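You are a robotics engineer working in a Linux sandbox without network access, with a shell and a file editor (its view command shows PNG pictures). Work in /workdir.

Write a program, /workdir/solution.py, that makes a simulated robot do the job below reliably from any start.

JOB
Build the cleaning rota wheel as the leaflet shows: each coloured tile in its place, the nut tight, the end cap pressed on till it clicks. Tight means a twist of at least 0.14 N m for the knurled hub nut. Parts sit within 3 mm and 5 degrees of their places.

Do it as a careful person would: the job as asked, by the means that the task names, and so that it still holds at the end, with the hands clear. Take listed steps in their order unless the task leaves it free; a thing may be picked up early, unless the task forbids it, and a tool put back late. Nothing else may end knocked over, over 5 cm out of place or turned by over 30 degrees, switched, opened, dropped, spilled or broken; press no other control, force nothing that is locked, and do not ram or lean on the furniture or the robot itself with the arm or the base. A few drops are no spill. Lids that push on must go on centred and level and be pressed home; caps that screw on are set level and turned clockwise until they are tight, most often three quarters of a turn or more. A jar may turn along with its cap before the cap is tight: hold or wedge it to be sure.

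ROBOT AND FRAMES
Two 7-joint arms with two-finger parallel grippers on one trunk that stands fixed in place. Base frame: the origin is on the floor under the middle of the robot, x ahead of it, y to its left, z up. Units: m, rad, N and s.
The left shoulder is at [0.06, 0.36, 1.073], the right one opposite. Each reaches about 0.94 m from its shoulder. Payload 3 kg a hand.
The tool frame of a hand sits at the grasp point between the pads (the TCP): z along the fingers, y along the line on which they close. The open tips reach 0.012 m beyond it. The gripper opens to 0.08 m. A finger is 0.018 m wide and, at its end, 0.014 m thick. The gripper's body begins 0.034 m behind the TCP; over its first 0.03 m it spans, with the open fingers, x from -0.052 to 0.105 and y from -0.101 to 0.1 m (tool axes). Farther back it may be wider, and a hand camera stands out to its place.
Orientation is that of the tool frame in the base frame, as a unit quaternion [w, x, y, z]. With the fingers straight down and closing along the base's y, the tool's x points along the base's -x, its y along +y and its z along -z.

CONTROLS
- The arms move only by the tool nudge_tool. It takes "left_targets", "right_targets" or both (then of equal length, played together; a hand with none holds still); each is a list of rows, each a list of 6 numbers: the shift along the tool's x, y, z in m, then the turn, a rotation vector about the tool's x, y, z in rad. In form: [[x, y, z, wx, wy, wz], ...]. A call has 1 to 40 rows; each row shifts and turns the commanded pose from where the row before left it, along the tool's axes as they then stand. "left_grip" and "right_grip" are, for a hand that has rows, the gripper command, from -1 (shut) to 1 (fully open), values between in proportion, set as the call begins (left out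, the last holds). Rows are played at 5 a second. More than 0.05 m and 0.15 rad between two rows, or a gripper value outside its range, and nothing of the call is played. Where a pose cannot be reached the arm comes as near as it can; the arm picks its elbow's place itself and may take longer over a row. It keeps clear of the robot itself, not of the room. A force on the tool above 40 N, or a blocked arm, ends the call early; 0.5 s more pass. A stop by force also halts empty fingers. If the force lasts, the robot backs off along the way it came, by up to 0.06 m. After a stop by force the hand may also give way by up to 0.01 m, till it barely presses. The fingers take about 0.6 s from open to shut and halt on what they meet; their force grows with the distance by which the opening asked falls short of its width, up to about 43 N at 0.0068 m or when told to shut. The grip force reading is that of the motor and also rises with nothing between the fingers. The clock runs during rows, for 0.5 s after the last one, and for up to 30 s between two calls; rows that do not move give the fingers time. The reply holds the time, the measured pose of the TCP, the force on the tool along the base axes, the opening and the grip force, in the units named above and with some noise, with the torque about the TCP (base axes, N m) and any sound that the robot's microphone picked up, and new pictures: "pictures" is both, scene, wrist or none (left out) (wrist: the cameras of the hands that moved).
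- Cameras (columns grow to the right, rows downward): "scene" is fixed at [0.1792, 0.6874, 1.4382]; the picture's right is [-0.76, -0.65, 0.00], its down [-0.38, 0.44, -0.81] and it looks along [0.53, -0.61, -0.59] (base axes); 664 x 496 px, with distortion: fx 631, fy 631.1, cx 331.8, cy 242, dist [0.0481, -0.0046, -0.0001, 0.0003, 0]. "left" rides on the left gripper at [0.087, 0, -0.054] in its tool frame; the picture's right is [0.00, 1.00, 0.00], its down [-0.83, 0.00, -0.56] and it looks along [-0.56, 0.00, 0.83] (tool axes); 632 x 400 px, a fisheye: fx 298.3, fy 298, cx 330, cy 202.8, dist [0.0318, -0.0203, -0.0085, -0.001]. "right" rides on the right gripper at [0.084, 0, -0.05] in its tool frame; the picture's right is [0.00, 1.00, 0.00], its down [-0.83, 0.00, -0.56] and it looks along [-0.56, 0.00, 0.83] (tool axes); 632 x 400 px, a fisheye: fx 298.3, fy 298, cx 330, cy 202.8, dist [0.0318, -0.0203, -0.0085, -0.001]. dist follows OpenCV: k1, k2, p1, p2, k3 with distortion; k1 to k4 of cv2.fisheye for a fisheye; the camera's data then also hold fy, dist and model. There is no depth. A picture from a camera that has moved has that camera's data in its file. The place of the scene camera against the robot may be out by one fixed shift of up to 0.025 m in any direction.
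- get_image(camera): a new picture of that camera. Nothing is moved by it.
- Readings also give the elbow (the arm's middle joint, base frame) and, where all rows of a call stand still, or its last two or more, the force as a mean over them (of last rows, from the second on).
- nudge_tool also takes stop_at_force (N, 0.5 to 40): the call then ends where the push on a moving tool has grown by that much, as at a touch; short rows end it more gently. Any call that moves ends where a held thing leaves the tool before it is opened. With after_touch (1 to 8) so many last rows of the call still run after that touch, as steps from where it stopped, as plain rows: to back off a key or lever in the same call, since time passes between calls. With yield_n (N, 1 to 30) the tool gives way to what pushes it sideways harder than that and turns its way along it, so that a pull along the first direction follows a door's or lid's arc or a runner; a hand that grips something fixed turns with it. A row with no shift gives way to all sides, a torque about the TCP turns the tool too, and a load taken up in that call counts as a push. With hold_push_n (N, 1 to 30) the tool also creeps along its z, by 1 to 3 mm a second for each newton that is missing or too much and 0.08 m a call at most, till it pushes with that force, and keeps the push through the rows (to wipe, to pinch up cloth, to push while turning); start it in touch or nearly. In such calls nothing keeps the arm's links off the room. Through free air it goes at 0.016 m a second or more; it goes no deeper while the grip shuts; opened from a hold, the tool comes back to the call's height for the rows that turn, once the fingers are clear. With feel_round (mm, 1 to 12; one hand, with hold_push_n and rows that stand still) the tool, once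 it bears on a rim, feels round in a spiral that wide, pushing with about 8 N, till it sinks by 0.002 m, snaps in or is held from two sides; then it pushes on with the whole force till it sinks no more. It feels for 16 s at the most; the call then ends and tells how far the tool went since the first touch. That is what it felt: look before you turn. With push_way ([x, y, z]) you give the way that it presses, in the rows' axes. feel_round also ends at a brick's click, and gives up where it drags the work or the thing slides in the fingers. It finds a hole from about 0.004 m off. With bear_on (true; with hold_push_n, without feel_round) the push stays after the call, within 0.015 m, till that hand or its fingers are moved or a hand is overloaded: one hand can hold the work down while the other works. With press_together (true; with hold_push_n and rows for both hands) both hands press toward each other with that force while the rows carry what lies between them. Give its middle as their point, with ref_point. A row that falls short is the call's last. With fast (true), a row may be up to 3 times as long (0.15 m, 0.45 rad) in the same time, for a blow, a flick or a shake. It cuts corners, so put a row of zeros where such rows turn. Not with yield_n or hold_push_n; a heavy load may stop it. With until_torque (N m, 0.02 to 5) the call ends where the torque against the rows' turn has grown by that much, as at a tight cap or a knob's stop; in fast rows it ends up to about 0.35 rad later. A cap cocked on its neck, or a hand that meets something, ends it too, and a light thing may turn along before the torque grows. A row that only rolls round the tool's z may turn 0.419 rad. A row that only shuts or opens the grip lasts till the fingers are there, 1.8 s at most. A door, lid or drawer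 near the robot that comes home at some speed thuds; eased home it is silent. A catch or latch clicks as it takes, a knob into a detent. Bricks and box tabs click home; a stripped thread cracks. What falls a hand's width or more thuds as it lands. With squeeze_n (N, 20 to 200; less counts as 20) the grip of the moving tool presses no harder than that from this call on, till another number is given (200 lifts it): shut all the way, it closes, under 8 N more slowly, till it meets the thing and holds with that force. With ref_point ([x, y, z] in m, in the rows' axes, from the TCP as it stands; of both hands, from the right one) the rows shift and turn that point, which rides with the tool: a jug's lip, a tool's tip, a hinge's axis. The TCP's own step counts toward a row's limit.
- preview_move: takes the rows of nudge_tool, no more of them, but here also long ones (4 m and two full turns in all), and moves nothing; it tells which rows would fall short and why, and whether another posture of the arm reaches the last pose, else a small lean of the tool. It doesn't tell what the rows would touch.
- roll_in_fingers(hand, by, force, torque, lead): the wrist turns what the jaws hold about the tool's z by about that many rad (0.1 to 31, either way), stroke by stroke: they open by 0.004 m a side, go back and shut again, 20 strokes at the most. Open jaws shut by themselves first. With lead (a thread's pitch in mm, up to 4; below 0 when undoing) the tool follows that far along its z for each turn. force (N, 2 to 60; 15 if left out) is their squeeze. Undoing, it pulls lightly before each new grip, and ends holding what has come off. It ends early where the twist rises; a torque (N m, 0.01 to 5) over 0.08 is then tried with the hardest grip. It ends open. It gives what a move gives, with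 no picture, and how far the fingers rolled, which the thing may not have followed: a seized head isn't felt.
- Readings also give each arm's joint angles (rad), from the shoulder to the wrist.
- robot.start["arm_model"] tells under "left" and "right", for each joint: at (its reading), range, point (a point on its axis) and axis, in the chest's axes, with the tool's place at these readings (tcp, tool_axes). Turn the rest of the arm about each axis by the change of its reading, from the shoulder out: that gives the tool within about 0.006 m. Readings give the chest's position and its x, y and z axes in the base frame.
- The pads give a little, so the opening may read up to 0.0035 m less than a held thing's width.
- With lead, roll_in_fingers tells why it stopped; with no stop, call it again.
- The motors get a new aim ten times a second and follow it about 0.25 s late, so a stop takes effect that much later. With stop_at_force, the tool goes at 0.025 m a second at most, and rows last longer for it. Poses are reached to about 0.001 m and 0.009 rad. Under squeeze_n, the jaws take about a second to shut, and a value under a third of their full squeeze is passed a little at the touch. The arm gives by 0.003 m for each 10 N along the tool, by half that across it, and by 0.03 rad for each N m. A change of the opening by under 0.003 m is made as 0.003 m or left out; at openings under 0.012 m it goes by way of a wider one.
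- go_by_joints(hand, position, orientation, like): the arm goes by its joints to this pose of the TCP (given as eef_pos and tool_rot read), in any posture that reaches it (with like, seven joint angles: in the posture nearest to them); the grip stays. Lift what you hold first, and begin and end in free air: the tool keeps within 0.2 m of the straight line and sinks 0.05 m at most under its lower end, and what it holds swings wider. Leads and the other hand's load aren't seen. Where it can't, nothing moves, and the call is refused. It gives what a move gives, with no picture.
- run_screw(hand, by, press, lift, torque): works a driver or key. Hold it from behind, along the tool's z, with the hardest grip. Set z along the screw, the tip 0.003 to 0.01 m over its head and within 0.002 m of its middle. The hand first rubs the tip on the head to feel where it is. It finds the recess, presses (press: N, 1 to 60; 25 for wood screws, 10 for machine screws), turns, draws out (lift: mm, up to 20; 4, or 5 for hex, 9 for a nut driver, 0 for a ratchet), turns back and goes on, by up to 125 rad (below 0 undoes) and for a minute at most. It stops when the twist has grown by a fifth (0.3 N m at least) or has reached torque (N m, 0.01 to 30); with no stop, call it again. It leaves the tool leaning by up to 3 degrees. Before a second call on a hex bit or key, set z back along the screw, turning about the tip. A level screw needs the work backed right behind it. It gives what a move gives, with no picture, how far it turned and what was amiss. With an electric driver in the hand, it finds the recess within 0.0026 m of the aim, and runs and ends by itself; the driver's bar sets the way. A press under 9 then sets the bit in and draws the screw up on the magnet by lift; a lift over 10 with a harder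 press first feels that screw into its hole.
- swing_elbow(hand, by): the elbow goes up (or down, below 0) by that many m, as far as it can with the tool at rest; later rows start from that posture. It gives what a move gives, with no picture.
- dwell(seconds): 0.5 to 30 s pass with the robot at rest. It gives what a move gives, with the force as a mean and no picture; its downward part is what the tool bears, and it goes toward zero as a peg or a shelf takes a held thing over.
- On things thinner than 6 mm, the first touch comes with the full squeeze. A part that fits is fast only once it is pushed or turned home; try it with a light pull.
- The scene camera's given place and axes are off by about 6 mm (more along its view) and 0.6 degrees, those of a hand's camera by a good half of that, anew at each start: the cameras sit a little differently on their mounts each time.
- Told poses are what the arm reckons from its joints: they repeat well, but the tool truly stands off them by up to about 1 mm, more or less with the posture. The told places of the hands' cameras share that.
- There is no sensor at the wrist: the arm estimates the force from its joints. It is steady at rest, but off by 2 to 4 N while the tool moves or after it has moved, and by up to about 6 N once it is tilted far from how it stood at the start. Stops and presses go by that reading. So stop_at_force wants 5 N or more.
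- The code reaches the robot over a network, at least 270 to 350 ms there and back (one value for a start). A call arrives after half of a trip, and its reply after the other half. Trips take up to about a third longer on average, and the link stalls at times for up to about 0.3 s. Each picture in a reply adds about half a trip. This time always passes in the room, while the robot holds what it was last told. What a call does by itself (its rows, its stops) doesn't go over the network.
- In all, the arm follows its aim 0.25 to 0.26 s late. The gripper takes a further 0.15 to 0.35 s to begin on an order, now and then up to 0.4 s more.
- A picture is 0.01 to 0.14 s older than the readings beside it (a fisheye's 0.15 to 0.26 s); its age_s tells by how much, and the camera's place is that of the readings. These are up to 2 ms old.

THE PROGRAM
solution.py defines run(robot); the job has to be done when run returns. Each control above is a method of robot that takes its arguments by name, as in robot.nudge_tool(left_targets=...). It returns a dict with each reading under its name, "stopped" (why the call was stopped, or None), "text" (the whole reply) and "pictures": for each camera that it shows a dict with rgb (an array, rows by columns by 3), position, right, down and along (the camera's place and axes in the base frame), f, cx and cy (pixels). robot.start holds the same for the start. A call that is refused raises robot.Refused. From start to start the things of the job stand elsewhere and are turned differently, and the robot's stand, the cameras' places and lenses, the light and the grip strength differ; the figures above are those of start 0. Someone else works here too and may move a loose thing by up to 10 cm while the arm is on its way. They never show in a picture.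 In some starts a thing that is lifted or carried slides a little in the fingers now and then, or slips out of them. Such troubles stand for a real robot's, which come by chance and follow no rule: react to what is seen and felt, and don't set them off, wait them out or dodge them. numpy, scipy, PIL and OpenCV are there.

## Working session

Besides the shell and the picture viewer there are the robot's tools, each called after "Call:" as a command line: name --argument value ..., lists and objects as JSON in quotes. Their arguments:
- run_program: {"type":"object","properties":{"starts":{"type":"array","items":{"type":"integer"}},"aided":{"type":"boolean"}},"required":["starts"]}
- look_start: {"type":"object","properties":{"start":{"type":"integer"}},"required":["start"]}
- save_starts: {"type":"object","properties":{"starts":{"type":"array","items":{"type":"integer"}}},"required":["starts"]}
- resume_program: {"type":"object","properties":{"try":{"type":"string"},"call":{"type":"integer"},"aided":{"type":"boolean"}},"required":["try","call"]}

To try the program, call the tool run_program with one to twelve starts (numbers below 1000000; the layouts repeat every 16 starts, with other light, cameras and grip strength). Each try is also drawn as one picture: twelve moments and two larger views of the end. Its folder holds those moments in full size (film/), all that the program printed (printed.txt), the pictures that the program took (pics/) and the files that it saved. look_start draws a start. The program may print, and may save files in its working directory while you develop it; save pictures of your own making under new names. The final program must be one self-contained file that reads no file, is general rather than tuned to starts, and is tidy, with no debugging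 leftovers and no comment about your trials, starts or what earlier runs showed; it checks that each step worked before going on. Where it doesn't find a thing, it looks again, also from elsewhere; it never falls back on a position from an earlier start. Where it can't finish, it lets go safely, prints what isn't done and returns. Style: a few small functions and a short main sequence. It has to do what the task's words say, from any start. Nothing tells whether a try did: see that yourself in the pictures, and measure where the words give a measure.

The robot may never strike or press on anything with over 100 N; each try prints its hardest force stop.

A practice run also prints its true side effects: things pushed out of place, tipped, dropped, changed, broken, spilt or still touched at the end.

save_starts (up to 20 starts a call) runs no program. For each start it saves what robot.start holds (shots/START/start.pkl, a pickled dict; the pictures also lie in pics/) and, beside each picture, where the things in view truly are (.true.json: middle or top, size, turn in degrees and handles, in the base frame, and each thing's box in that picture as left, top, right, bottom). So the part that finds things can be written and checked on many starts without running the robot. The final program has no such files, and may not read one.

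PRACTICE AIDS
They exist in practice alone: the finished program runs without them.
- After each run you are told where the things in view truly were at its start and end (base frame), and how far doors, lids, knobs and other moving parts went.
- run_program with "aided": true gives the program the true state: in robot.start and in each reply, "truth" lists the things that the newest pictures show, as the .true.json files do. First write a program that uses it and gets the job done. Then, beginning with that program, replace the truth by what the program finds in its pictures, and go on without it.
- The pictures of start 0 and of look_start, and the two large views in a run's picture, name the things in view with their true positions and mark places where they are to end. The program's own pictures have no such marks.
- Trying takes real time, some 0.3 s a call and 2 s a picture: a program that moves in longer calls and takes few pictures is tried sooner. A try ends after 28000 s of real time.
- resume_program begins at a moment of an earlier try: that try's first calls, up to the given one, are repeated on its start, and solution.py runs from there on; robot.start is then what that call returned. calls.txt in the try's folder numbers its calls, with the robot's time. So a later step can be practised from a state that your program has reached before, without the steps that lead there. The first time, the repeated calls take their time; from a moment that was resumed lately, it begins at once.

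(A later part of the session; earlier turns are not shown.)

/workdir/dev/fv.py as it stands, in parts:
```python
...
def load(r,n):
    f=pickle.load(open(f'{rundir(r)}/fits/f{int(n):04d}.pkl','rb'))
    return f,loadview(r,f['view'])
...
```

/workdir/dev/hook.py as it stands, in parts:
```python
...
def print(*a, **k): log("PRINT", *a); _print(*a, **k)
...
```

```bash
cd /workdir; cat dev/p4_job.py
```

```text
# ---------------------------------------------------------------- the bench

class Bench:
    """The arms, and what is known of the things on the table."""

    def __init__(self, robot):
        self.arms = [Arm(robot, "left"), Arm(robot, "right")]
        self.base, self.leaflet, self.kit = make_base(), make_leaflet(), make_kit()
        self.stand = NEAR   # where the base's post stood at first
        self.handled = None   # the part that a hand went for last
        self.tight = self.clicked = False

    def use(self, arm):
        for other in self.arms:
            if other is not arm:
                other.park()
        return arm

    def place(self, part):
        return self.base.pose @ part.seat

    def stands_at(self, goal):
        return np.linalg.norm(self.base.pose[:2, 3] - goal) < 0.02

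    def loose(self):
        return [part for part in self.kit.values() if not part.done]

    def missing(self):
        return [part for part in self.loose() if part.pose is None]

    def others(self, part):
        """The other things whose poses are known, with these poses."""
        things = [thing for thing in (self.base, self.leaflet, *self.kit.values()) if thing is not part]
        poses = [self.place(thing) if thing.done else thing.pose for thing in things]
        return [(thing, pose) for thing, pose in zip(things, poses) if pose is not None]

    def covers(self, part):
        """The solids that can hide a part."""
        return [planes for thing, pose in self.others(part) for planes in placed(pose, thing.solids)]

    def obstacles(self, part):
        return np.vstack([moved(pose, thing.points) for thing, pose in self.others(part)])

    def lane(self, goal):
        """Points all over the stretch of table that the base crosses when its post goes to a goal."""
        plate = moved(self.base.pose, surface(self.base.outline, 0, 0.01))
        return np.vstack([plate + np.r_[goal - self.base.pose[:2, 3], 0] * share for share in (0.4, 1)])


def overhead(point, aim, height, lean=35 * DEG):
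    """The waypoint from which the hand's camera, at that height, looks at a point on the table."""
    axes = tool_pose([0, 0, 0, aim, lean, 0])[:3, :3]
    sight = axes @ (-0.56, 0, 0.83)
    return np.r_[(point[0], point[1], TABLE) + sight * height / sight[2] - axes @ (0.086, 0, -0.052), aim, lean, 0]


def sides(arm, point):
    """The aims and leans with which an arm looks at a point from different sides."""
    across = -90 * DEG * np.sign(arm.shoulder[1])
    return (np.pi, 0), (across, 0), (across, 30 * DEG), (arm.bearing(point), 40 * DEG), (-across, 0)


def sight_base(bench, arm):
    """Pictures of the base from several sides, each with the base's pose in the camera's frame."""
    base, sightings = bench.base, []
    for x, y in (0.56, 0.05), (0.6, 0.15), (0.6, -0.05), (0.52, 0.05):
        if arm.travel(np.array([x, y, TABLE + 0.27, np.pi, 0, 0])):
            found, share = search(arm.look(), base, [], ANYHOW)
            if share > 0.55:
                break
    else:
        raise Trouble("the rota base was not found")
    post = found[:3, 3]
    for (aim, lean), back in zip(sides(arm, post), (0, 0.04, 0.02, 0, 0.06)):
        if arm.travel(overhead(post - back * toward(arm.bearing(post)), aim, 0.23, lean)):
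            view = arm.look()
            pose, share = fit(view, base, found, ANYHOW, search=0.012)
            if share < 0.55:
                pose, share = search(view, base, [], ANYHOW)
            if share > 0.55:
                sightings.append((view, between(view.camera, pose)))
    return sightings


def calibrate(bench, arm):
    """Finds how the camera truly sits on the hand: in the way that makes all sightings of the base agree."""
    def misses(values):
        error, stand = frame(values[:3], values[3:6]), frame(values[6:9], (0, 0, values[9]))
        rows = [twist(between(stand, view.told @ error @ seen)) / np.repeat((0.0005, 0.002), 3)
                for view, seen in sightings]
        return np.r_[np.ravel(rows), values[:6] / np.repeat((0.006, 0.01), 3), (values[8] - TABLE) / 0.0004]

    for _ in range(3):
        sightings = sight_base(bench, bench.use(arm))
        if len(sightings) >= 3:
            last = sightings[-1][0].told @ sightings[-1][1]
            result = least_squares(misses, np.r_[np.zeros(6), last[:2, 3], TABLE, heading(last)], x_scale=1e-3)
            if np.abs(result.fun).max() < 5:
                arm.mount_error = frame(result.x[:3], result.x[3:6])
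                bench.base.pose = frame(result.x[6:9], (0, 0, result.x[9]))
                return
    raise Trouble(f"the {arm.side} camera could not be calibrated")


def measure_base(bench, view, solids=()):
    """Updates the base's pose from a picture; False if the base is not where it was."""
    pose, share = fit(view, bench.base, bench.base.pose, (0.002, 0.002, 0.001, 0.002, 0.002, 0.02),
                      [*bench.covers(bench.base), *solids], search=0.004)
    if share > 0.6:
        bench.base.pose = pose
    return share > 0.6


def find_base(bench, view):
    """Updates the base's pose from a picture, wherever it stands; False if it is not seen."""
    if measure_base(bench, view):
        return True
    known, bench.base.pose = bench.base.pose, None
    for bench.base.pose in itertools.chain([known], guesses(view, bench.base, [])):
        bench.base.pose = fit(view, bench.base, bench.base.pose, ON_TABLE, bench.covers(bench.base), search=0.012)[0]
        if measure_base(bench, view):
            return True
    bench.base.pose = known
    return False


def examine(bench, part):
    """Looks at a part from several sides to learn how it lies: it may lean on something or have tipped over."""
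    middle, solids, views = part.middle(part.pose), bench.covers(part), []
    for arm in sorted(bench.arms, key=lambda arm: arm.span(part.pose)):
        for aim, lean in sides(arm, middle) * (len(views) < 3):
            waypoint = lifted(overhead(middle, aim, 0.22, lean), middle[2] - TABLE)
            if clearance(hand_solids(0.08), [waypoint], bench.obstacles(part)) > 0.012 and bench.use(arm).travel(waypoint):
                views.append(arm.look())
    pose, match = free_pose(views, part, part.pose, solids) if views else (part.pose, 0)
    for start in part.pose_about(part.middle(pose), (0, 0, heading(part.pose))), part.pose:
        fits = sorted([(*fit(view, part, start, ANYHOW, solids), view) for view in views], key=lambda each: -each[1])
        if len(fits) > 1 and fits[1][1] > 0.7 and near(fits[0][0], fits[1][0], 0.005, 6 * DEG):
            if not part.domed or tilt(pose) < 50 * DEG:
                return by_print(fits[0][2], part, fits[0][0])
    return pose if match > 0.3 else None


def survey(bench, doubtful=None):
    """Looks over the table, from one place after another, until the base and the loose parts are found."""
    base_found, views = False, []
    for part in bench.loose():
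        part.pose = None
    for x, y in (0.75, 0.04), (0.75, -0.2), (0.75, 0.28), (0.62, 0.38), (0.85, 0.35), (0.82, -0.25), (0.62, -0.3):
        arm = bench.use(bench.arms[y < 0])
        if not arm.travel(overhead((x, y), 0, 0.36)):
            continue
        views.append(arm.look())
        if len(views) == 1 or bench.leaflet.pose is None:
            bench.leaflet.pose = next(guesses(views[-1], bench.leaflet, []), bench.leaflet.pose)
        base_found = base_found or find_base(bench, views[-1])
        for part in bench.missing():
            pose, share = search(views[-1], part, bench.covers(part))
            part.pose = by_print(views[-1], part, pose) if share > 0.7 else None
        if base_found and not bench.missing():
            break
    for part in bench.loose():
        if part.pose is None or part is doubtful:
            part.pose = rough_pose(views, part, bench.covers(part)) if part.pose is None else part.pose
            part.pose = None if part.pose is None else examine(bench, part)


# ---------------------------------------------------------------- planning

def is_level(pose):
    return tilt(pose) < 5 * DEG


def lying(part):
    """The pose in which a part is taken to lie: tilted no more than one move of the hand can put right."""
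    if is_level(part.pose):
        return levelled(part.pose)
    hinge = np.cross(part.pose[:3, 2], (0, 0, 1))
    excess = frame(turn=hinge / np.linalg.norm(hinge) * max(tilt(part.pose) - 70 * DEG, 0))
    return part.pose_about(part.middle(part.pose), twist(excess @ part.pose)[3:])


def grasps(part, seating):
    """Ways to hold a part: (cost, aim and lean in the part's frame, how far the TCP stands back from its middle)."""
    if part.is_tile:
        stances = ((30, 0.016), (25, 0.016), (20, 0.022), (35, 0.01)) if seating else \
            ((15, 0), (0, 0), (30, 0.004), (15, 0.022), (0, -0.022))
        return [(rank * 0.4, side * 90 * DEG, lean * DEG, back)
                for side in (-1, 1) for rank, (lean, back) in enumerate(stances)]
    leans, shifts = ((40, 35, 45) if seating else (30, 15, 40, 48)), [0]
    if not is_level(part.pose):
        leans, shifts = (15, 30, 0, 40, 48, -12, -22), (0, -0.005, 0.005)
    return [(rank * 0.5 + abs(shift) * 200, aim * DEG, lean * DEG, 0.007 * np.sin(lean * DEG) + shift)
            for aim in range(0, 360, 15) for rank, lean in enumerate(leans) for shift in shifts]


def holding(part, pose, aim, lean, back):
    """The waypoint at which the fingers hold a part that has this pose."""
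    clear = 0.0075 if part.is_tile else part.height - part.grip_depth + 0.002
    tips = 0.012 * np.cos(lean) + 0.009 * abs(np.sin(lean))
    return as_waypoint(pose @ tool_pose(np.r_[(0, 0, clear + tips) - back * toward(aim), aim, lean, 0]))


def lifted(waypoint, height, back=0.0):
    return waypoint + np.r_[-back * toward(waypoint[3])[:2], height, 0, 0, 0]


def clearance(solids, waypoints, points):
    """The least distance from solids that ride with the tool to the points."""
    least = 0.02
    for pose in map(tool_pose, waypoints):
        near = points[(np.linalg.norm(points - pose[:3, 3], axis=1) < 0.17) & (points[:, 2] > pose[2, 3] - 0.05)]
        if len(near):
            least = min(least, distance(solids, moved(np.linalg.inv(pose), near)).min())
    return least


class Plan:
    """How an arm takes a part and carries it, turning it, to above its seat or a spot on the table."""

    def __init__(self, arm, part, grasp, start, goal, turn, seating):
        self.arm, self.part, self.grasp, self.seating = arm, part, grasp, seating
        self.start, self.take = start, holding(part, start, *grasp[1:])
        self.goal = frame(goal[:3, 3], (0, 0, self.take[3] + turn - grasp[1]))
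        self.put = holding(part, self.goal, *grasp[1:])
        self.put[3] = self.take[3] + turn
        self.hover = TABLE + POST + 0.012 - goal[2, 3] if seating and not part.is_tile else 0.03
        self.cost, self.opening, self.joints, self.lift = grasp[0] + 0.2 * abs(turn), 0.08, None, 0.04

    def route(self):
        """Low over the table, then to the seat from behind, so that the hand trails."""
        carry, behind = TABLE + self.lift - self.goal[2, 3], 0.11 * self.seating
        rise, high = max(TABLE + self.lift - self.start[2, 3], 0.03), max(carry, self.hover)
        return [self.take, lifted(self.take, rise), lifted(self.put, carry, behind),
                lifted(self.put, high, behind), lifted(self.put, high), lifted(self.put, self.hover)]

    def crowding(self, points):
        """Chooses the opening and the carrying height; returns a cost for how near the hand comes to things."""
        part, descent = self.part, [lifted(self.take, height) for height in (0, 0.01, 0.025)]
        beside = points[points[:, 2] > hand_bottom(self.take, part.width) - 0.0005]
        for margin in 0.016, 0.011, 0.007:
            self.opening = min(part.width + margin, 0.08)
            room = clearance(hand_solids(self.opening), descent, beside)
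            if room > margin / 4:
                break
        tall = points[points[:, 2] > TABLE + 0.03] if self.seating else points
        letting_go = [self.put] if part.is_tile or not self.seating else []
        if room < 0.001 or clearance(hand_solids(part.width + 0.01), letting_go, tall) < 0.004:
            return np.inf
        load = hand_solids(part.width) + placed(between(tool_pose(self.take), self.start), part.solids)
        for self.lift in 0.04, 0.07, POST + 0.02:
            way = filled_in(self.route()[1:-1], 0.015, 0.15)
            if clearance(load, way, points[points[:, 2] > TABLE + self.lift - 0.012]) > 0.005:
                return (max(0.008 - room, 0) / 0.003) ** 2 + (0.016 - margin) * 200 + (self.lift - 0.04) * 35
        return np.inf


def turns(arm, part, grasp, start, goal, seating):
    """By how much the hand may turn on its way with a part that it holds like this."""
    take = holding(part, start, *grasp[1:])
    if abs(take[5]) > 25 * DEG or (not is_level(start) and hand_bottom(take, part.width + 0.016) < TABLE + 0.001):
        return []
    if part.is_tile or (part.marks and seating):
        turn = wrapped(heading(goal) + grasp[1] - take[3])
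        return [turn, turn - np.sign(turn) * 2 * np.pi][:1 + (abs(turn) > 150 * DEG)]
    if not is_level(start):
        return [0, wrapped(arm.bearing(goal[:3, 3]) - take[3])]
    if abs(wrapped(take[3] - arm.bearing(start[:3, 3]))) > 100 * DEG:
        return []
    return [0] if part.marks else [wrapped(arm.bearing(goal[:3, 3]) + off * DEG - take[3]) for off in (-35, 0, 35)]


def reachable_plans(bench, part, legs, seating):
    """The plans for legs (start, goal, cost) that an arm can follow, cheapest first."""
    found = []
    for arm in bench.arms:
        plans = [(Plan(arm, part, grasp, start, goal, turn, seating), cost)
                 for start, goal, cost in legs if max(arm.span(start), arm.span(goal)) < 0.93
                 for grasp in grasps(part, seating) for turn in turns(arm, part, grasp, start, goal, seating)]
        routes = [[lifted(plan.take, 0.15), *plan.route(), plan.put] for plan, _ in plans]
        for (plan, cost), joints, strain in zip(plans, *arm.chain.rate(routes)):
            plan.joints, plan.cost = joints, plan.cost + cost + strain
            found.append(plan)
    return sorted((plan for plan in found if np.isfinite(plan.cost)), key=lambda plan: plan.cost)


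def clearest(bench, plans):
    """The cheapest of the plans once the things in their way are counted."""
    best = None
    points = bench.obstacles(plans[0].part) if plans else None
    for plan in plans[:60]:
        if best and plan.cost >= best.cost:
            break
        plan.cost += plan.crowding(points)
        if plan.cost < (best.cost if best else np.inf):
            best = plan
    return best


def free_spots(bench, part, keep_clear=()):
    """Poses near the robot in which a part would lie clear of the other things and of the base's lane."""
    taken = np.r_[bench.obstacles(part), bench.lane(NEAR), bench.lane(bench.stand), *keep_clear][:, :2]
< truncated lines 303-309 >
...   headings = np.arange(0, 360, 30) * DEG if part.is_tile else [heading(part.pose)]
    return [frame((*place, TABLE), (0, 0, angle)) for place in chosen[:8] for angle in headings]


def plan_aside(bench, part, keep_clear=()):
    """A plan that lays a part out of the way."""
    legs = [(lying(part), spot, 0) for spot in free_spots(bench, part, keep_clear)]
    return clearest(bench, reachable_plans(bench, part, legs if part.is_tile else legs[:4], False))


def best_plan(bench, part):
    """A plan that seats the part, or else one that lays it where the arms can get it to its seat."""
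    start, seat = lying(part), bench.place(part)
    direct = clearest(bench, reachable_plans(bench, part, [(start, seat, 0)], True))
    if direct and direct.cost < 2.5:
        return direct
    onward = {}
    for plan in reachable_plans(bench, part, [(spot, seat, 2) for spot in free_spots(bench, part)], True):
        onward.setdefault(id(plan.start), (start, plan.start, plan.cost))
    relay = clearest(bench, reachable_plans(bench, part, list(onward.values())[:24 if part.is_tile else 3], False))
    return min(filter(None, (direct, relay)), key=lambda plan: plan.cost, default=None)


# ---------------------------------------------------------------- handling

def holds(arm, part):
    return abs(arm.opening - part.width + 0.0015) < 0.003


def look_closely(bench, plan):
    """Takes the open hand to above a part and looks at it. False if it lies otherwise than planned."""
    arm, part = bench.use(plan.arm), plan.part
    if not arm.travel(lifted(plan.take, 0.05), plan.joints):
        raise Trouble(f"the {arm.side} hand did not get to the {part.name}")
    arm.grip(plan.opening)
    if not is_level(part.pose):
        return True
    view = arm.look()
    pose, share = fit(view, part, part.pose, ON_TABLE if part.pose[2, 3] < TABLE + 0.004 else ANYHOW, bench.covers(part))
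    if share < 0.6:
        raise Trouble(f"the {part.name} is not where it was")
    part.pose = by_print(view, part, pose)
    return is_level(part.pose) and near(plan.start, part.pose, 0.007, 10 * DEG)


def pick(plan):
    """Grips the part. Returns its pose in the tool's frame."""
    arm, part = plan.arm, plan.part
    take = holding(part, lying(part), *plan.grasp[1:])
    plan.take = np.r_[take[:3], plan.take[3] + wrapped(take[3] - plan.take[3]), take[4:]]
    arm.move(tool_pose(lifted(take, 0.022)))
    if arm.move(tool_pose(take), 0.005, stop_at_force=9) and arm.pose[2, 3] > take[2] + 0.004:
        raise Trouble(f"the fingers met something beside the {part.name}")
    arm.grip(0)
    if not holds(arm, part):
        raise Trouble(f"the fingers missed the {part.name}")
    held = between(arm.pose, part.pose)
    held[1, 3] = 0
    return held


def measure_held(view, part, held):
    """The pose of a held part in the tool's frame, as a picture shows it: it may have slid."""
    if not holds(view.arm, part):
        raise Trouble(f"the {part.name} slipped out of the fingers")
    for scale in 1, 2.5:
        pose, share = fit(view, part, view.tool @ held, np.multiply(IN_HAND, scale), about=view.tool, search=0.004 * scale)
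        if share > 0.55 and near(view.tool @ held, pose, 0.008, 8 * DEG):
            return between(view.tool, pose)
    raise Trouble(f"the {part.name} slid in the fingers")


def line_up(bench, plan, held):
    """The tool's pose that seats the held part, by a fresh picture of part and base, and the part's place in it."""
    arm, part = plan.arm, plan.part
    view = arm.look()
    held = measure_held(view, part, held)
    if not measure_base(bench, view, placed(view.tool @ held, part.solids)):
        raise Trouble("the base is not where it was")
    seat = bench.place(part)
    turn = heading(seat if part.is_tile or part.marks else view.tool @ held)
    return frame(seat[:3, 3], (0, 0, turn)) @ np.linalg.inv(held), held[:3, 3]


def insert(bench, plan, held):
    """Lowers a tile into its pocket or a ring onto the post; where it catches, tries again a little to one side."""
    arm, part = plan.arm, plan.part
    entry = (RIB if part.is_tile else POST) - part.seat[2, 3]
    for attempt in range(9):
        goal, middle = line_up(bench, plan, held)
        goal = frame(0.0006 * np.sqrt(attempt) * toward(2.4 * attempt)) @ goal
        if not arm.settle(raised(goal, entry + 0.003), middle):
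            arm.move(raised(goal, entry - 0.006), 0.002, stop_at_force=6)
            if arm.pose[2, 3] > goal[2, 3] + entry - 0.0035 and not part.is_tile and attempt % 2:
                arm.feel_down()
            if arm.pose[2, 3] < goal[2, 3] + entry - 0.0035:
                return goal
        arm.move(raised(arm.pose, 0.012 + 0.013 * part.is_tile))
    raise Trouble(f"the {part.name} did not go into its place")


def lower_ring(bench, plan, goal):
    """Guides a ring down the post, past its shoulder, as far as the hand has room."""
    arm, points = plan.arm, bench.obstacles(plan.part)
    points = points[np.linalg.norm(points[:, :2] - bench.base.pose[:2, 3], axis=1) > 0.005]
    solids = hand_solids(plan.part.width + 0.009)
    for height in np.arange(0.0005, arm.pose[2, 3] - goal[2, 3], 0.001):
        if distance(solids, moved(np.linalg.inv(raised(goal, height)), points)).min() > 0.001:
            arm.move(raised(goal, height), 0.004, stop_at_force=8)
            for _ in range(2):
                if arm.pose[2, 3] > goal[2, 3] + height + 0.005 and holds(arm, plan.part):
                    arm.feel_down()
            return


def let_go(arm, part):
    arm.grip(max(part.width + 0.009, arm.opening))
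    arm.move(raised(arm.pose, 0.045))


def put_back(plan):
    """Returns what the hand still holds to where it was taken, by the way it came."""
    arm, way = plan.arm, filled_in(plan.route())
    if holds(arm, plan.part):
        reached = np.linalg.norm(way[:, :3] - arm.pose[:3, 3], axis=1).argmin()
        if reached > 1:
            arm.follow(way[reached:0:-1])
        arm.move(tool_pose(plan.take), 0.004, stop_at_force=6)
    let_go(arm, plan.part)


def carry(bench, plan):
    """Carries out a plan. Afterwards the part's pose is known again."""
    arm, part, bench.handled = plan.arm, plan.part, plan.part
    if not look_closely(bench, plan):
        return
    try:
        held = pick(plan)
        if arm.follow(plan.route()):
            raise Trouble(f"the {part.name} " + ("met something" if holds(arm, part) else "slipped out") + " on its way")
        if plan.seating:
            goal = insert(bench, plan, held)
            if not part.is_tile:
                lower_ring(bench, plan, goal)
        elif holds(arm, part):
            arm.move(tool_pose(plan.put), 0.005, stop_at_force=7)
    except Trouble:
        put_back(plan)
        raise
    let_go(arm, part)
    view = arm.look()
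    if plan.seating:
        part.done = True
        measure_base(bench, view)
        part.done = False
    expected = bench.place(part) if plan.seating else plan.goal
    pose, share = fit(view, part, expected, ANYHOW if plan.seating else ON_TABLE, bench.covers(part))
    if share < 0.55:
        raise Trouble(f"the {part.name} is not where it was put")
    part.pose = pose


def in_place(bench, part):
    off = between(bench.place(part), part.pose)
    if part.is_tile:
        return near(np.eye(4), off, 0.0023, 3.5 * DEG)
    depth = max(0.004, 9e-5 / part.radius)   # a picture tells a ring's height by its size, so coarsely for a small one
    return np.linalg.norm(off[:2, 3]) < 0.0025 and abs(off[2, 3]) < depth and tilt(off) < 5 * DEG


def over_post(bench, height, leans=(0,)):
    """Takes the hand that gets there best to above the post and measures the base anew.
    Returns that arm and its waypoint at that height on the post's axis."""
    post, options = bench.base.pose[:3, 3], []
    for arm in bench.arms:
        ends = [np.r_[post[:2], TABLE + height, arm.bearing(post) + aim * DEG, lean * DEG, 0]
                for lean in leans for aim in ((-15, 15) if lean else (135, 180, 225))]
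        joints, strains = arm.chain.rate([[lifted(end, 0.09), end] for end in ends])
        options += [(strain + 3 * end[4] + arm.parked, arm, end, posture) for strain, end, posture in zip(strains, ends, joints)]
    cost, arm, end, posture = min(options, key=lambda option: option[0])
    if np.isinf(cost) or not bench.use(arm).travel(lifted(end, 0.03), posture):
        raise Trouble("the post is out of reach")
    arm.grip(0.046)
    if not measure_base(bench, arm.look()):
        raise Trouble("the base is not where it was")
    return arm, np.r_[bench.base.pose[:2, 3], end[2:]]


def slide_base(bench, goal):
    """Slides the base over the table by the top of its post."""
    arm, grasp = over_post(bench, POST + 0.004, (0, 35))
    if not arm.move(tool_pose(grasp), 0.005, stop_at_force=9):
        arm.grip(0)
        if arm.opening > 0.004:
            arm.move(tool_pose(np.r_[goal, grasp[2:]]), 0.005, stop_at_force=25)
            bench.base.pose[:2, 3] = arm.pose[:2, 3]
    arm.grip(0.03)
    arm.move(raised(arm.pose, 0.03))
    if not find_base(bench, arm.look()):
        raise Trouble("the base did not slide as it should")


def in_lane(bench, goal):
    """The loose parts that the base would run into on its way to a goal."""
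    lane = bench.lane(goal)
    return [part for part in bench.loose() if part.pose is not None
            and distance(placed(part.pose, [prism(part.outline, -0.02, part.height)]), lane).min() < 0.005]


def make_way(bench, part):
    """Makes room round a part: lays a neighbour aside, or slides the base off."""
    around = [other for other in (bench.base, *bench.loose()) if other is not part and other.pose is not None]
    gaps = [distance(placed(other.pose, other.solids), moved(part.pose, part.points)).min() for other in around]
    for gap, other in sorted(zip(gaps, around), key=lambda pair: pair[0]):
        if gap < 0.04 and other is bench.base:
            away = other.pose[:2, 3] - part.pose[:2, 3]
            goal = other.pose[:2, 3] + 0.045 * away / np.linalg.norm(away)
            if goal[0] < FARTHEST and not [each for each in in_lane(bench, goal) if each is not part]:
                return slide_base(bench, goal)
        elif gap < 0.04:
            plan = plan_aside(bench, other, [moved(part.pose, part.points * 1.6)])
            if plan:
                return carry(bench, plan)
    raise Trouble(f"no hand can get at the {part.name}")


def set_aside(bench, part):
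    """Lays a part flat on a free spot, or makes room to do so."""
    plan = plan_aside(bench, part)
    if plan:
        carry(bench, plan)
    else:
        make_way(bench, part)


# ---------------------------------------------------------------- the job

def persist(bench, step, *arguments):
    """Repeats a step until it reports success; after trouble, everything is looked at anew."""
    troubles = 0
    for _ in range(25):
        try:
            if step(bench, *arguments):
                return
        except Trouble as trouble:
            troubles += 1
            if troubles > 7:
                raise
            print(f"{trouble}; looking again")
            survey(bench, bench.handled)
    raise Trouble("the work makes no headway")


def move_base(bench, goal):
    """One move toward having the base's post at a goal; True when it is there."""
    if not bench.stands_at(goal):
        blocking = in_lane(bench, goal)
        if blocking:
            set_aside(bench, blocking[0])
        else:
            slide_base(bench, goal)
    return bench.stands_at(goal)


def mount(bench, part):
    """One move toward having the part in its place; True when it is there."""
    if part.pose is None:
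        raise Trouble(f"the {part.name} is not to be seen")
    if not in_place(bench, part):
        plan = best_plan(bench, part) if is_level(part.pose) else None
        if plan and (plan.cost < 6 or bench.stands_at(NEAR)):
            carry(bench, plan)
        elif bench.stands_at(NEAR) or not is_level(part.pose) or part.pose[2, 3] > TABLE + 0.005:
            set_aside(bench, part)
        else:
            move_base(bench, NEAR)
    part.done = in_place(bench, part)
    return part.done


def tighten(bench):
    """Runs the nut down the thread; True when the twist has reached the torque with the nut on the collar."""
    nut = bench.kit["nut"]
    arm, grasp = over_post(bench, nut.seat[2, 3] + 0.0145)
    if arm.move(tool_pose(grasp), 0.005, stop_at_force=9):
        raise Trouble("the fingers met something beside the nut")
    arm.settle(tool_pose(grasp), np.zeros(3))
    stalled = False
    while not stalled and arm.pose[2, 3] > TABLE + NUT_TIGHT + 0.011:
        stopped = arm.read(arm.robot.roll_in_fingers(hand=arm.side, by=15, force=15, lead=PITCH, torque=TORQUE))
        stalled = "torque" in str(stopped) and arm.reply["fingers rolled"] < 1.5
        if stopped and "torque" not in stopped:
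            break
    let_go(arm, nut)
    pose, share = fit(arm.look(), nut, bench.base.pose @ frame((0, 0, NUT_TIGHT + 0.002)), ON_POST)
    height = between(bench.base.pose, pose)[2, 3] if share > 0.45 else NUT_LOOSE
    nut.seat = frame((0, 0, np.clip(height, NUT_TIGHT, NUT_LOOSE)))
    bench.tight = stalled and height < NUT_TIGHT + 0.003
    return bench.tight


def press_cap(bench):
    """Sets the cap on and presses it with the shut fingertips; True when its click has been heard."""
    cap = bench.kit["cap"]
    if not cap.done and not mount(bench, cap):
        return False
    arm, touch = over_post(bench, cap.seat[2, 3] + cap.height + 0.0135)
    arm.grip(0)
    arm.settle(tool_pose(lifted(touch, 0.012)), np.zeros(3))
    for force in 15, 28:
        arm.move(tool_pose(lifted(touch, -0.025)), 0.003, stop_at_force=force)
        bench.clicked = any(word in each.heard for each in bench.arms for word in ("snap", "click"))
        arm.move(tool_pose(lifted(touch, 0.012)), 0.005)
        if bench.clicked:
            return True
    let_go(arm, cap)
    cap.done = fit(arm.look(), cap, bench.place(cap), ON_POST)[1] > 0.45
    raise Trouble("the cap did not click")


def assemble(bench):
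    for arm in bench.arms[::-1]:
        calibrate(bench, arm)
    survey(bench)
    bench.stand = bench.base.pose[:2, 3].copy()
    for part in list(bench.kit.values())[:-1]:
        persist(bench, mount, part)
    persist(bench, tighten)
    persist(bench, move_base, np.minimum(bench.stand, (FARTHEST, 1)))
    for arm in bench.arms:
        arm.heard = ""
    persist(bench, press_cap)


def run(robot):
    bench = Bench(robot)
    try:
        assemble(bench)
    except (Trouble, robot.Refused) as trouble:
        undone = [f"{part.name} not in place" for part in bench.loose()]
        undone += ["nut not tight"] * (not bench.tight) + ["cap not clicked on"] * (not bench.clicked)
        print(f"Stopped because {trouble}. Not done: {', '.join(undone)}.")
    for arm in bench.arms:
        arm.park()
```

```bash
cd /workdir; sed -n 296,315p dev/p4_job.py; cat dev/hook.py; cat dev/embed.py; cat dev/t_plan.py; cat dev/build.sh; ls runs | tail -30
```

```text
            best = plan
    return best


def free_spots(bench, part, keep_clear=()):
    """Poses near the robot in which a part would lie clear of the other things and of the base's lane."""
    taken = np.r_[bench.obstacles(part), bench.lane(NEAR), bench.lane(bench.stand), *keep_clear][:, :2]
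    places = [(x, y) for x in np.arange(0.53 + part.radius, 0.76, 0.04) for y in np.arange(-0.34, 0.48, 0.04)]
    places = [place for place in places if np.linalg.norm(taken - place, axis=1).min() > part.radius + 0.015]
    chosen = []
    for place in sorted(places, key=lambda place: np.hypot(place[0] - 0.55, place[1] - bench.base.pose[1, 3])):
        if all(np.hypot(*np.subtract(place, other)) > 0.07 for other in chosen):
            chosen.append(place)
    headings = np.arange(0, 360, 30) * DEG if part.is_tile else [heading(part.pose)]
    return [frame((*place, TABLE), (0, 0, angle)) for place in chosen[:8] for angle in headings]


def plan_aside(bench, part, keep_clear=()):
    """A plan that lays a part out of the way."""
    legs = [(lying(part), spot, 0) for spot in free_spots(bench, part, keep_clear)]


# ================= development hooks
import pickle, time, os, sys, traceback
np.set_printoptions(precision=2, suppress=True, linewidth=200)
_NAME = {"room": "room number wheel", "week": "week disc", "brass": "brass collar", "knurled": "hub nut", "end": "end cap", "rota": "base", "spacer": "spacer bush"}
_log = open("log.txt", "w", buffering=1)
_N = dict(calls=0, fit=0, bench=None, quiet=0)
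_print = print
def log(*a): _print(f"[{_N['calls']}]", *a, file=_log)
def print(*a, **k): log("PRINT", *a); _print(*a, **k)
def _fmt(T):
    t = twist(T); return f"{t[:3]*1e3} r{t[3:]/DEG}"
class _Spy:
    def __init__(s, r): s._r = r; s.start = r.start; s.Refused = r.Refused
    def __getattr__(s, n):
        f = getattr(s._r, n)
        def g(**k):
            try: r = f(**k)
            except s.Refused as e:
                log("REFUSED", n, e); raise
            _N['calls'] += 1
            side = k.get('hand') or ('left' if 'left_targets' in k else 'right')
            if 'truth' in r: _N['truth'] = r['truth']
            extra = [l for l in r['text'].split('\n') if not l.startswith(('left_', 'right_', 'chest', 't:', 'left joints', 'right joints', 'stops so far', 'hardest'))]
            opts = {a: (round(b, 3) if isinstance(b, float) else b) for a, b in k.items() if not a.endswith('targets') and a not in ('like', 'orientation', 'position', 'hand', 'pictures')}
            if side + '_eef_pos' in r and not ('pictures' in k and not extra):
                log('  .', n[:5], side[0], len(k.get(side + '_targets', [])), opts or '', f"t={r['t']}", r[side + '_eef_pos'], 'F', r[side + '_force'], 'op', r[side + '_opening'], ('q', r[side+'_joint angles']) if n.startswith('go') else '', ' | '.join(extra))
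            return r
        return g
_fit = fit
def fit(view, part, start, spread, solids=(), about=None, search=0.006):
    pose, share = _fit(view, part, start, spread, solids, about, search)
    _N['fit'] += 1
    log(f"  fit#{_N['fit']} {part.name} share={share:.2f} at {pose[:3,3]*1e3} h={heading(pose)/DEG:.1f} tilt={tilt(pose)/DEG:.1f} change {_fmt(between(start, pose))}" + (f" held {between(view.tool,pose)[:3,3]*1e3}" if about is not None else ""))
    os.makedirs("fits", exist_ok=True)
    if not hasattr(view, 'saved'):
        view.saved = f"v{_N['calls']:04d}"
        pickle.dump(dict(picture=view.picture, tool=view.tool, opening=view.arm.opening, err=view.arm.mount_error, truth=_N.get('truth')), open(f"fits/{view.saved}.pkl", "wb"))
    pickle.dump(dict(view=view.saved, name=part.name, start=start, spread=spread, solids=list(solids), about=about, search=search, pose=pose, share=share), open(f"fits/f{_N['fit']:04d}.pkl", "wb"))
    return pose, share
def _wrap(name, after=None):
    f = globals()[name]
    def g(*a, **k):
        t = time.process_time(); log(">", name, *[x.name for x in a if isinstance(x, Part)], *[x.side for x in a if isinstance(x, Arm)])
        r = f(*a, **k)
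        if after: log("<", name, after(r, *a), f"cpu {time.process_time()-t:.1f}")
        return r
    globals()[name] = g
def _state(bench):
    return dict(err=[a.mount_error for a in bench.arms], parked=[a.parked for a in bench.arms], base=bench.base.pose, stand=bench.stand, leaflet=bench.leaflet.pose, kit={k: (p.pose, p.done) for k, p in bench.kit.items()}, nut=bench.kit['nut'].seat)
def _restore(bench, s):
    for a, e, p in zip(bench.arms, s['err'], s['parked']): a.mount_error, a.parked = e, p
    bench.base.pose, bench.leaflet.pose, bench.stand = s['base'], s['leaflet'], s['stand']
    for k, (p, d) in s['kit'].items(): bench.kit[k].pose, bench.kit[k].done = p, d
def _ck(r, bench, *a):
    pickle.dump(_state(bench), open(f"state{_N['calls']}.pkl", "wb")); return f"checkpoint {_N['calls']}"
_wrap('calibrate', lambda r, b, arm: _fmt(arm.mount_error) + ' base ' + _fmt(b.base.pose))
_wrap('survey', lambda r, b, *a: str({k: None if p.pose is None else (p.pose[:2, 3] * 1e3).round().tolist() for k, p in b.kit.items()}) + ' leaflet ' + ('None' if b.leaflet.pose is None else _fmt(b.leaflet.pose)) + _ck(r, b))
for _n in 'best_plan', 'plan_aside': _wrap(_n, lambda p, *a: None if p is None else f"{p.arm.side} take {p.take[:3]} aim {p.take[3]/DEG:.0f}->{p.put[3]/DEG:.0f} lean {p.take[4]/DEG:.0f}->{p.put[4]/DEG:.0f} roll {p.take[5]/DEG:.0f} back {p.grasp[3]:.3f} open {p.opening:.3f} lift {p.lift} seating {p.seating} goal {p.goal[:2,3]} cost {p.cost:.1f} q {p.joints}")
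_wrap('mount', _ck)
for _n in 'tighten', 'press_cap', 'make_way', 'put_back', 'insert': _wrap(_n, lambda r, *a: str(r if isinstance(r, bool) else type(r)))
_wrap('slide_base', _ck)
def _truth(part):
    w = {"hub nut": "nut"}.get(part.name, part.name.split()[0])
    return [(t['centre'], t['tilt'], t['yaw']) for t in _N.get('truth') or [] if w in t['name']]
def _pp(part, p): return 'None' if p is None else f"middle {part.middle(p)*1e3} tilt {tilt(p)/DEG:.0f} toward {np.arctan2(p[1,2],p[0,2])/DEG:.0f} h {heading(p)/DEG:.0f} TRUE {_truth(part)}"
def _dump(kind, views, part, solids, rough=None):
    pickle.dump(dict(views=[dict(picture=v.picture, tool=v.tool, opening=0.05, err=v.arm.mount_error) for v in views], name=part.name, solids=solids, rough=rough, truth=_N.get('truth')), open(f"{kind}{_N['calls']:04d}.pkl", "wb"))
_wrap('rough_pose', lambda r, views, part, solids: (_dump('rough', views, part, solids), _pp(part, r))[1])
_wrap('free_pose', lambda r, views, part, rough, solids: (_dump('free', views, part, solids, rough), _pp(part, r[0]) + f" match {r[1]:.2f} views {len(views)}")[1])
_wrap('examine', lambda r, b, part: _pp(part, r))
_in_place = in_place
def in_place(b, part):
    r = _in_place(b, part); off = between(b.place(part), part.pose)
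    if np.linalg.norm(off[:2, 3]) < 0.03: log('in_place', part.name, r, _fmt(off))
    return r
_run = run
def run(robot):
    try: _run(_Spy(robot))
    except Exception:
        log(traceback.format_exc()); _print(traceback.format_exc()[-600:])
    log('END cpu', time.process_time())
"""python3 dev/embed.py run[:start] statecall -> prints a line defining _S"""
import sys,glob,pickle,base64
r=sys.argv[1].split(':')
p=glob.glob(f'/workdir/runs/{int(r[0]):03d}_start'+(r[1] if len(r)>1 else '*'))[0]+f'/state{sys.argv[2]}.pkl'
print("import base64\n_S=pickle.loads(base64.b64decode(%r))"%base64.b64encode(open(p,'rb').read()).decode())
import sys,pickle,json,time,types
exec(open('dev/main.py').read())
np.set_printoptions(precision=2,suppress=True,linewidth=200)
NAME=dict(room='wheel',week='disc',brass='collar',knurled='nut',end='cap',rota='base')
def world(i):
    st=pickle.load(open(f'shots/{i}/start.pkl','rb'))
    T={NAME.get(t['name'].split()[0],t['name'].split()[0]):t for t in json.load(open(f'shots/{i}/pics/000_scene.true.json'))['things']}
    b=Bench(types.SimpleNamespace(start=st))
    b.base.pose=frame((*T['base']['centre'][:2],TABLE),(0,0,(T['base']['yaw']+90)*DEG))@frame((0.012,0,0))
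    b.stand=b.base.pose[:2,3].copy()
    for k,p in b.kit.items(): p.pose=frame((*T[k]['centre'][:2],TABLE),(0,0,(T[k]['yaw']+(-90 if p.is_tile else 90))*DEG))
    b.leaflet.pose=next(guesses(View(st['pictures']['left'],b.arms[0]),b.leaflet,[]),None)
    return b
if __name__=='__main__':
  for i in map(int,sys.argv[1:]):
    b=world(i); line=f'{i}: '; t0=time.time()
    for k,p in b.kit.items():
        if k=='orange' and b.base.pose[0,3]>0.68: b.base.pose[0,3]=0.67
        if k=='cap': b.base.pose[0,3]=b.stand[0]
        line+=f'\n   {k}:' if k in('purple','spacer','collar') else f' | {k}:'
        for n in range(3):
            pl=best_plan(b,p)
            line+=('NONE' if pl is None else f" {pl.arm.side[0]} {wrapped(pl.take[3])/DEG:.0f}>{(wrapped(pl.take[3])+pl.put[3]-pl.take[3])/DEG:.0f} l{pl.take[4]/DEG:.0f} o{(pl.opening-p.width)*1e3:.0f} h{pl.lift*1e3:.0f} c{pl.cost:.1f}")
            if pl is None or pl.seating: break
            p.pose=pl.goal; line+=f' @{pl.goal[:2,3]}'
        p.done=True
    print(line,'%.0fs'%(time.time()-t0),flush=True)
#!/bin/bash
cd /workdir
cat dev/p1_model.py dev/p2_vision.py dev/p3_arm.py dev/p4_job.py > dev/main.py
if [ "$1" = final ]; then cp dev/main.py solution.py; else cat dev/main.py dev/hook.py $@ > solution.py; fi
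python3 -m py_compile solution.py
002_start1
003_start0
004_start0
005_start12
006_start0
007_start0
008_start4
009_start4
010_start4
011_start4
012_start4
013_start4
014_start1
014_start2
014_start5
015_start2
016_start3
016_start6
016_start7
016_start8
```

```bash
cd /workdir; cat dev/fv.py; ls shots; ls shots/0; python3 -c "
import json
d=json.load(open('shots/0/pics/000_scene.true.json')) if __import__('os').path.exists('shots/0/pics/000_scene.true.json') else None
print(json.dumps(d)[:3000])"
```

```text
"""python3 dev/fv.py run fitno [fitno...] : refit with current code and draw"""
import sys,pickle,json,time,types,glob
exec(open('/workdir/dev/main.py').read())
np.set_printoptions(precision=2,suppress=True,linewidth=200)
PARTS={p.name:p for p in [make_base(),*make_kit().values()]}
def rundir(r): return glob.glob(f"/workdir/runs/{int(str(r).split(chr(58))[0]):03d}_start"+(str(r).split(chr(58))[1] if chr(58) in str(r) else "*"))[0]
def loadview(r,name):
    v=pickle.load(open(f'{rundir(r)}/fits/{name}.pkl','rb'))
    view=View(v['picture'],types.SimpleNamespace(pose=v['tool'],opening=v['opening'],mount_error=v['err'])); view.truth=v['truth']
    return view
def load(r,n):
    f=pickle.load(open(f'{rundir(r)}/fits/f{int(n):04d}.pkl','rb'))
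    return f,loadview(r,f['view'])
def draw(view,part,poses,solids=(),S=2):
    im=cv2.resize(view.rgb.clip(0,255).astype(np.uint8),None,fx=S,fy=S,interpolation=cv2.INTER_CUBIC)
    for pose,c in zip(poses,[(0,255,255),(255,0,255),(0,255,0)]):
        P=moved(pose,part.edges[:,:3]); ok=view.shows(P,solids)
        for p in view.pixels(P[ok]): cv2.circle(im,(int(round((p[0]+.5)*S-.5)),int(round((p[1]+.5)*S-.5))),1,c,-1)
    return im
if __name__=='__main__':
    ims=[]
    for n in sys.argv[2:]:
        f,view=load(sys.argv[1],n); part=PARTS[f['name']]
        pose,share=fit(view,part,f['start'],f['spread'],f['solids'],f['about'],f['search'])
        print(n,f['name'],'was %.2f now %.2f'%(f['share'],share),pose[:3,3]*1e3,'tilt %.1f'%(tilt(pose)/DEG))
        ims.append(draw(view,part,[f['start'],pose],f['solids'],2 if len(sys.argv)<5 else 1))
    if len(ims)>2:
        ims+= [ims[0]*0]*(len(ims)%2); ims=[np.hstack(ims[i:i+2]) for i in range(0,len(ims),2)]
    cv2.imwrite('/tmp/v.png',np.vstack(ims)[...,::-1])
0
1
10
11
12
13
14
15
2
3
4
5
6
7
8
9
pics
start.pkl
{"time_s": 0.0, "things": [{"name": "rota base", "centre": [0.681, 0.038, 0.79], "size": [0.26, 0.252, 0.101], "yaw": -91.0, "tilt": 0, "foot_top_z": [0.74, 0.841], "box": [253, 219, 465, 360]}, {"name": "red chore tile", "centre": [0.756, 0.269, 0.748], "size": [0.115, 0.044, 0.016], "yaw": -89.0, "tilt": 0, "foot_top_z": [0.74, 0.756], "box": [203, 311, 265, 363]}, {"name": "yellow chore tile", "centre": [0.597, 0.328, 0.748], "size": [0.115, 0.044, 0.016], "yaw": -118.0, "tilt": 0, "foot_top_z": [0.74, 0.756], "box": [236, 387, 320, 438]}, {"name": "blue chore tile", "centre": [0.674, -0.193, 0.748], "size": [0.115, 0.044, 0.016], "yaw": -90.0, "tilt": 0, "foot_top_z": [0.74, 0.756], "box": [418, 209, 463, 244]},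 {"name": "orange chore tile", "centre": [0.762, -0.176, 0.748], "size": [0.115, 0.044, 0.016], "yaw": -90.0, "tilt": 0, "foot_top_z": [0.74, 0.756], "box": [377, 197, 422, 231]}, {"name": "green chore tile", "centre": [0.687, 0.269, 0.748], "size": [0.115, 0.044, 0.016], "yaw": -91.0, "tilt": 0, "foot_top_z": [0.74, 0.756], "box": [233, 331, 298, 386]}, {"name": "purple chore tile", "centre": [0.593, -0.204, 0.748], "size": [0.115, 0.044, 0.016], "yaw": -102.0, "tilt": 0, "foot_top_z": [0.74, 0.756], "box": [457, 222, 509, 256]}, {"name": "spacer bush", "centre": [0.853, -0.138, 0.749], "size": [0.038, 0.038, 0.018], "yaw": -113.0, "tilt": 0, "foot_top_z": [0.74, 0.758], "box": [338, 194, 357, 212]}, {"name": "room number wheel", "centre": [0.884, 0.345, 0.749], "size": [0.132, 0.132, 0.019], "yaw": -83.0, "tilt": 0, "foot_top_z": [0.74, 0.759], "box": [93, 295, 181, 355]}, {"name": "week disc", "centre": [0.837, -0.287, 0.746], "size": [0.054, 0.054, 0.012], "yaw": -86.0, "tilt": 0, "foot_top_z": [0.74, 0.752], "box": [385, 169, 410, 187]}, {"name": "brass collar", "centre": [0.862, 0.217, 0.745], "size": [0.026, 0.026, 0.01], "yaw": -108.0, "tilt": 0, "foot_top_z": [0.74, 0.75], "box": [201, 281, 217, 295]}, {"name": "knurled hub nut", "centre": [0.839, -0.212, 0.748], "size": [0.032, 0.032, 0.016], "yaw": -88.0, "tilt": 0, "foot_top_z": [0.74, 0.756], "box": [368, 183, 383, 196]}, {"name": "end cap", "centre": [0.572, -0.318, 0.748], "size": [0.018, 0.018, 0.017], "yaw": -55.0, "tilt": 0, "foot_top_z": [0.74, 0.757], "box": [512, 209, 523, 221]}]}
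```

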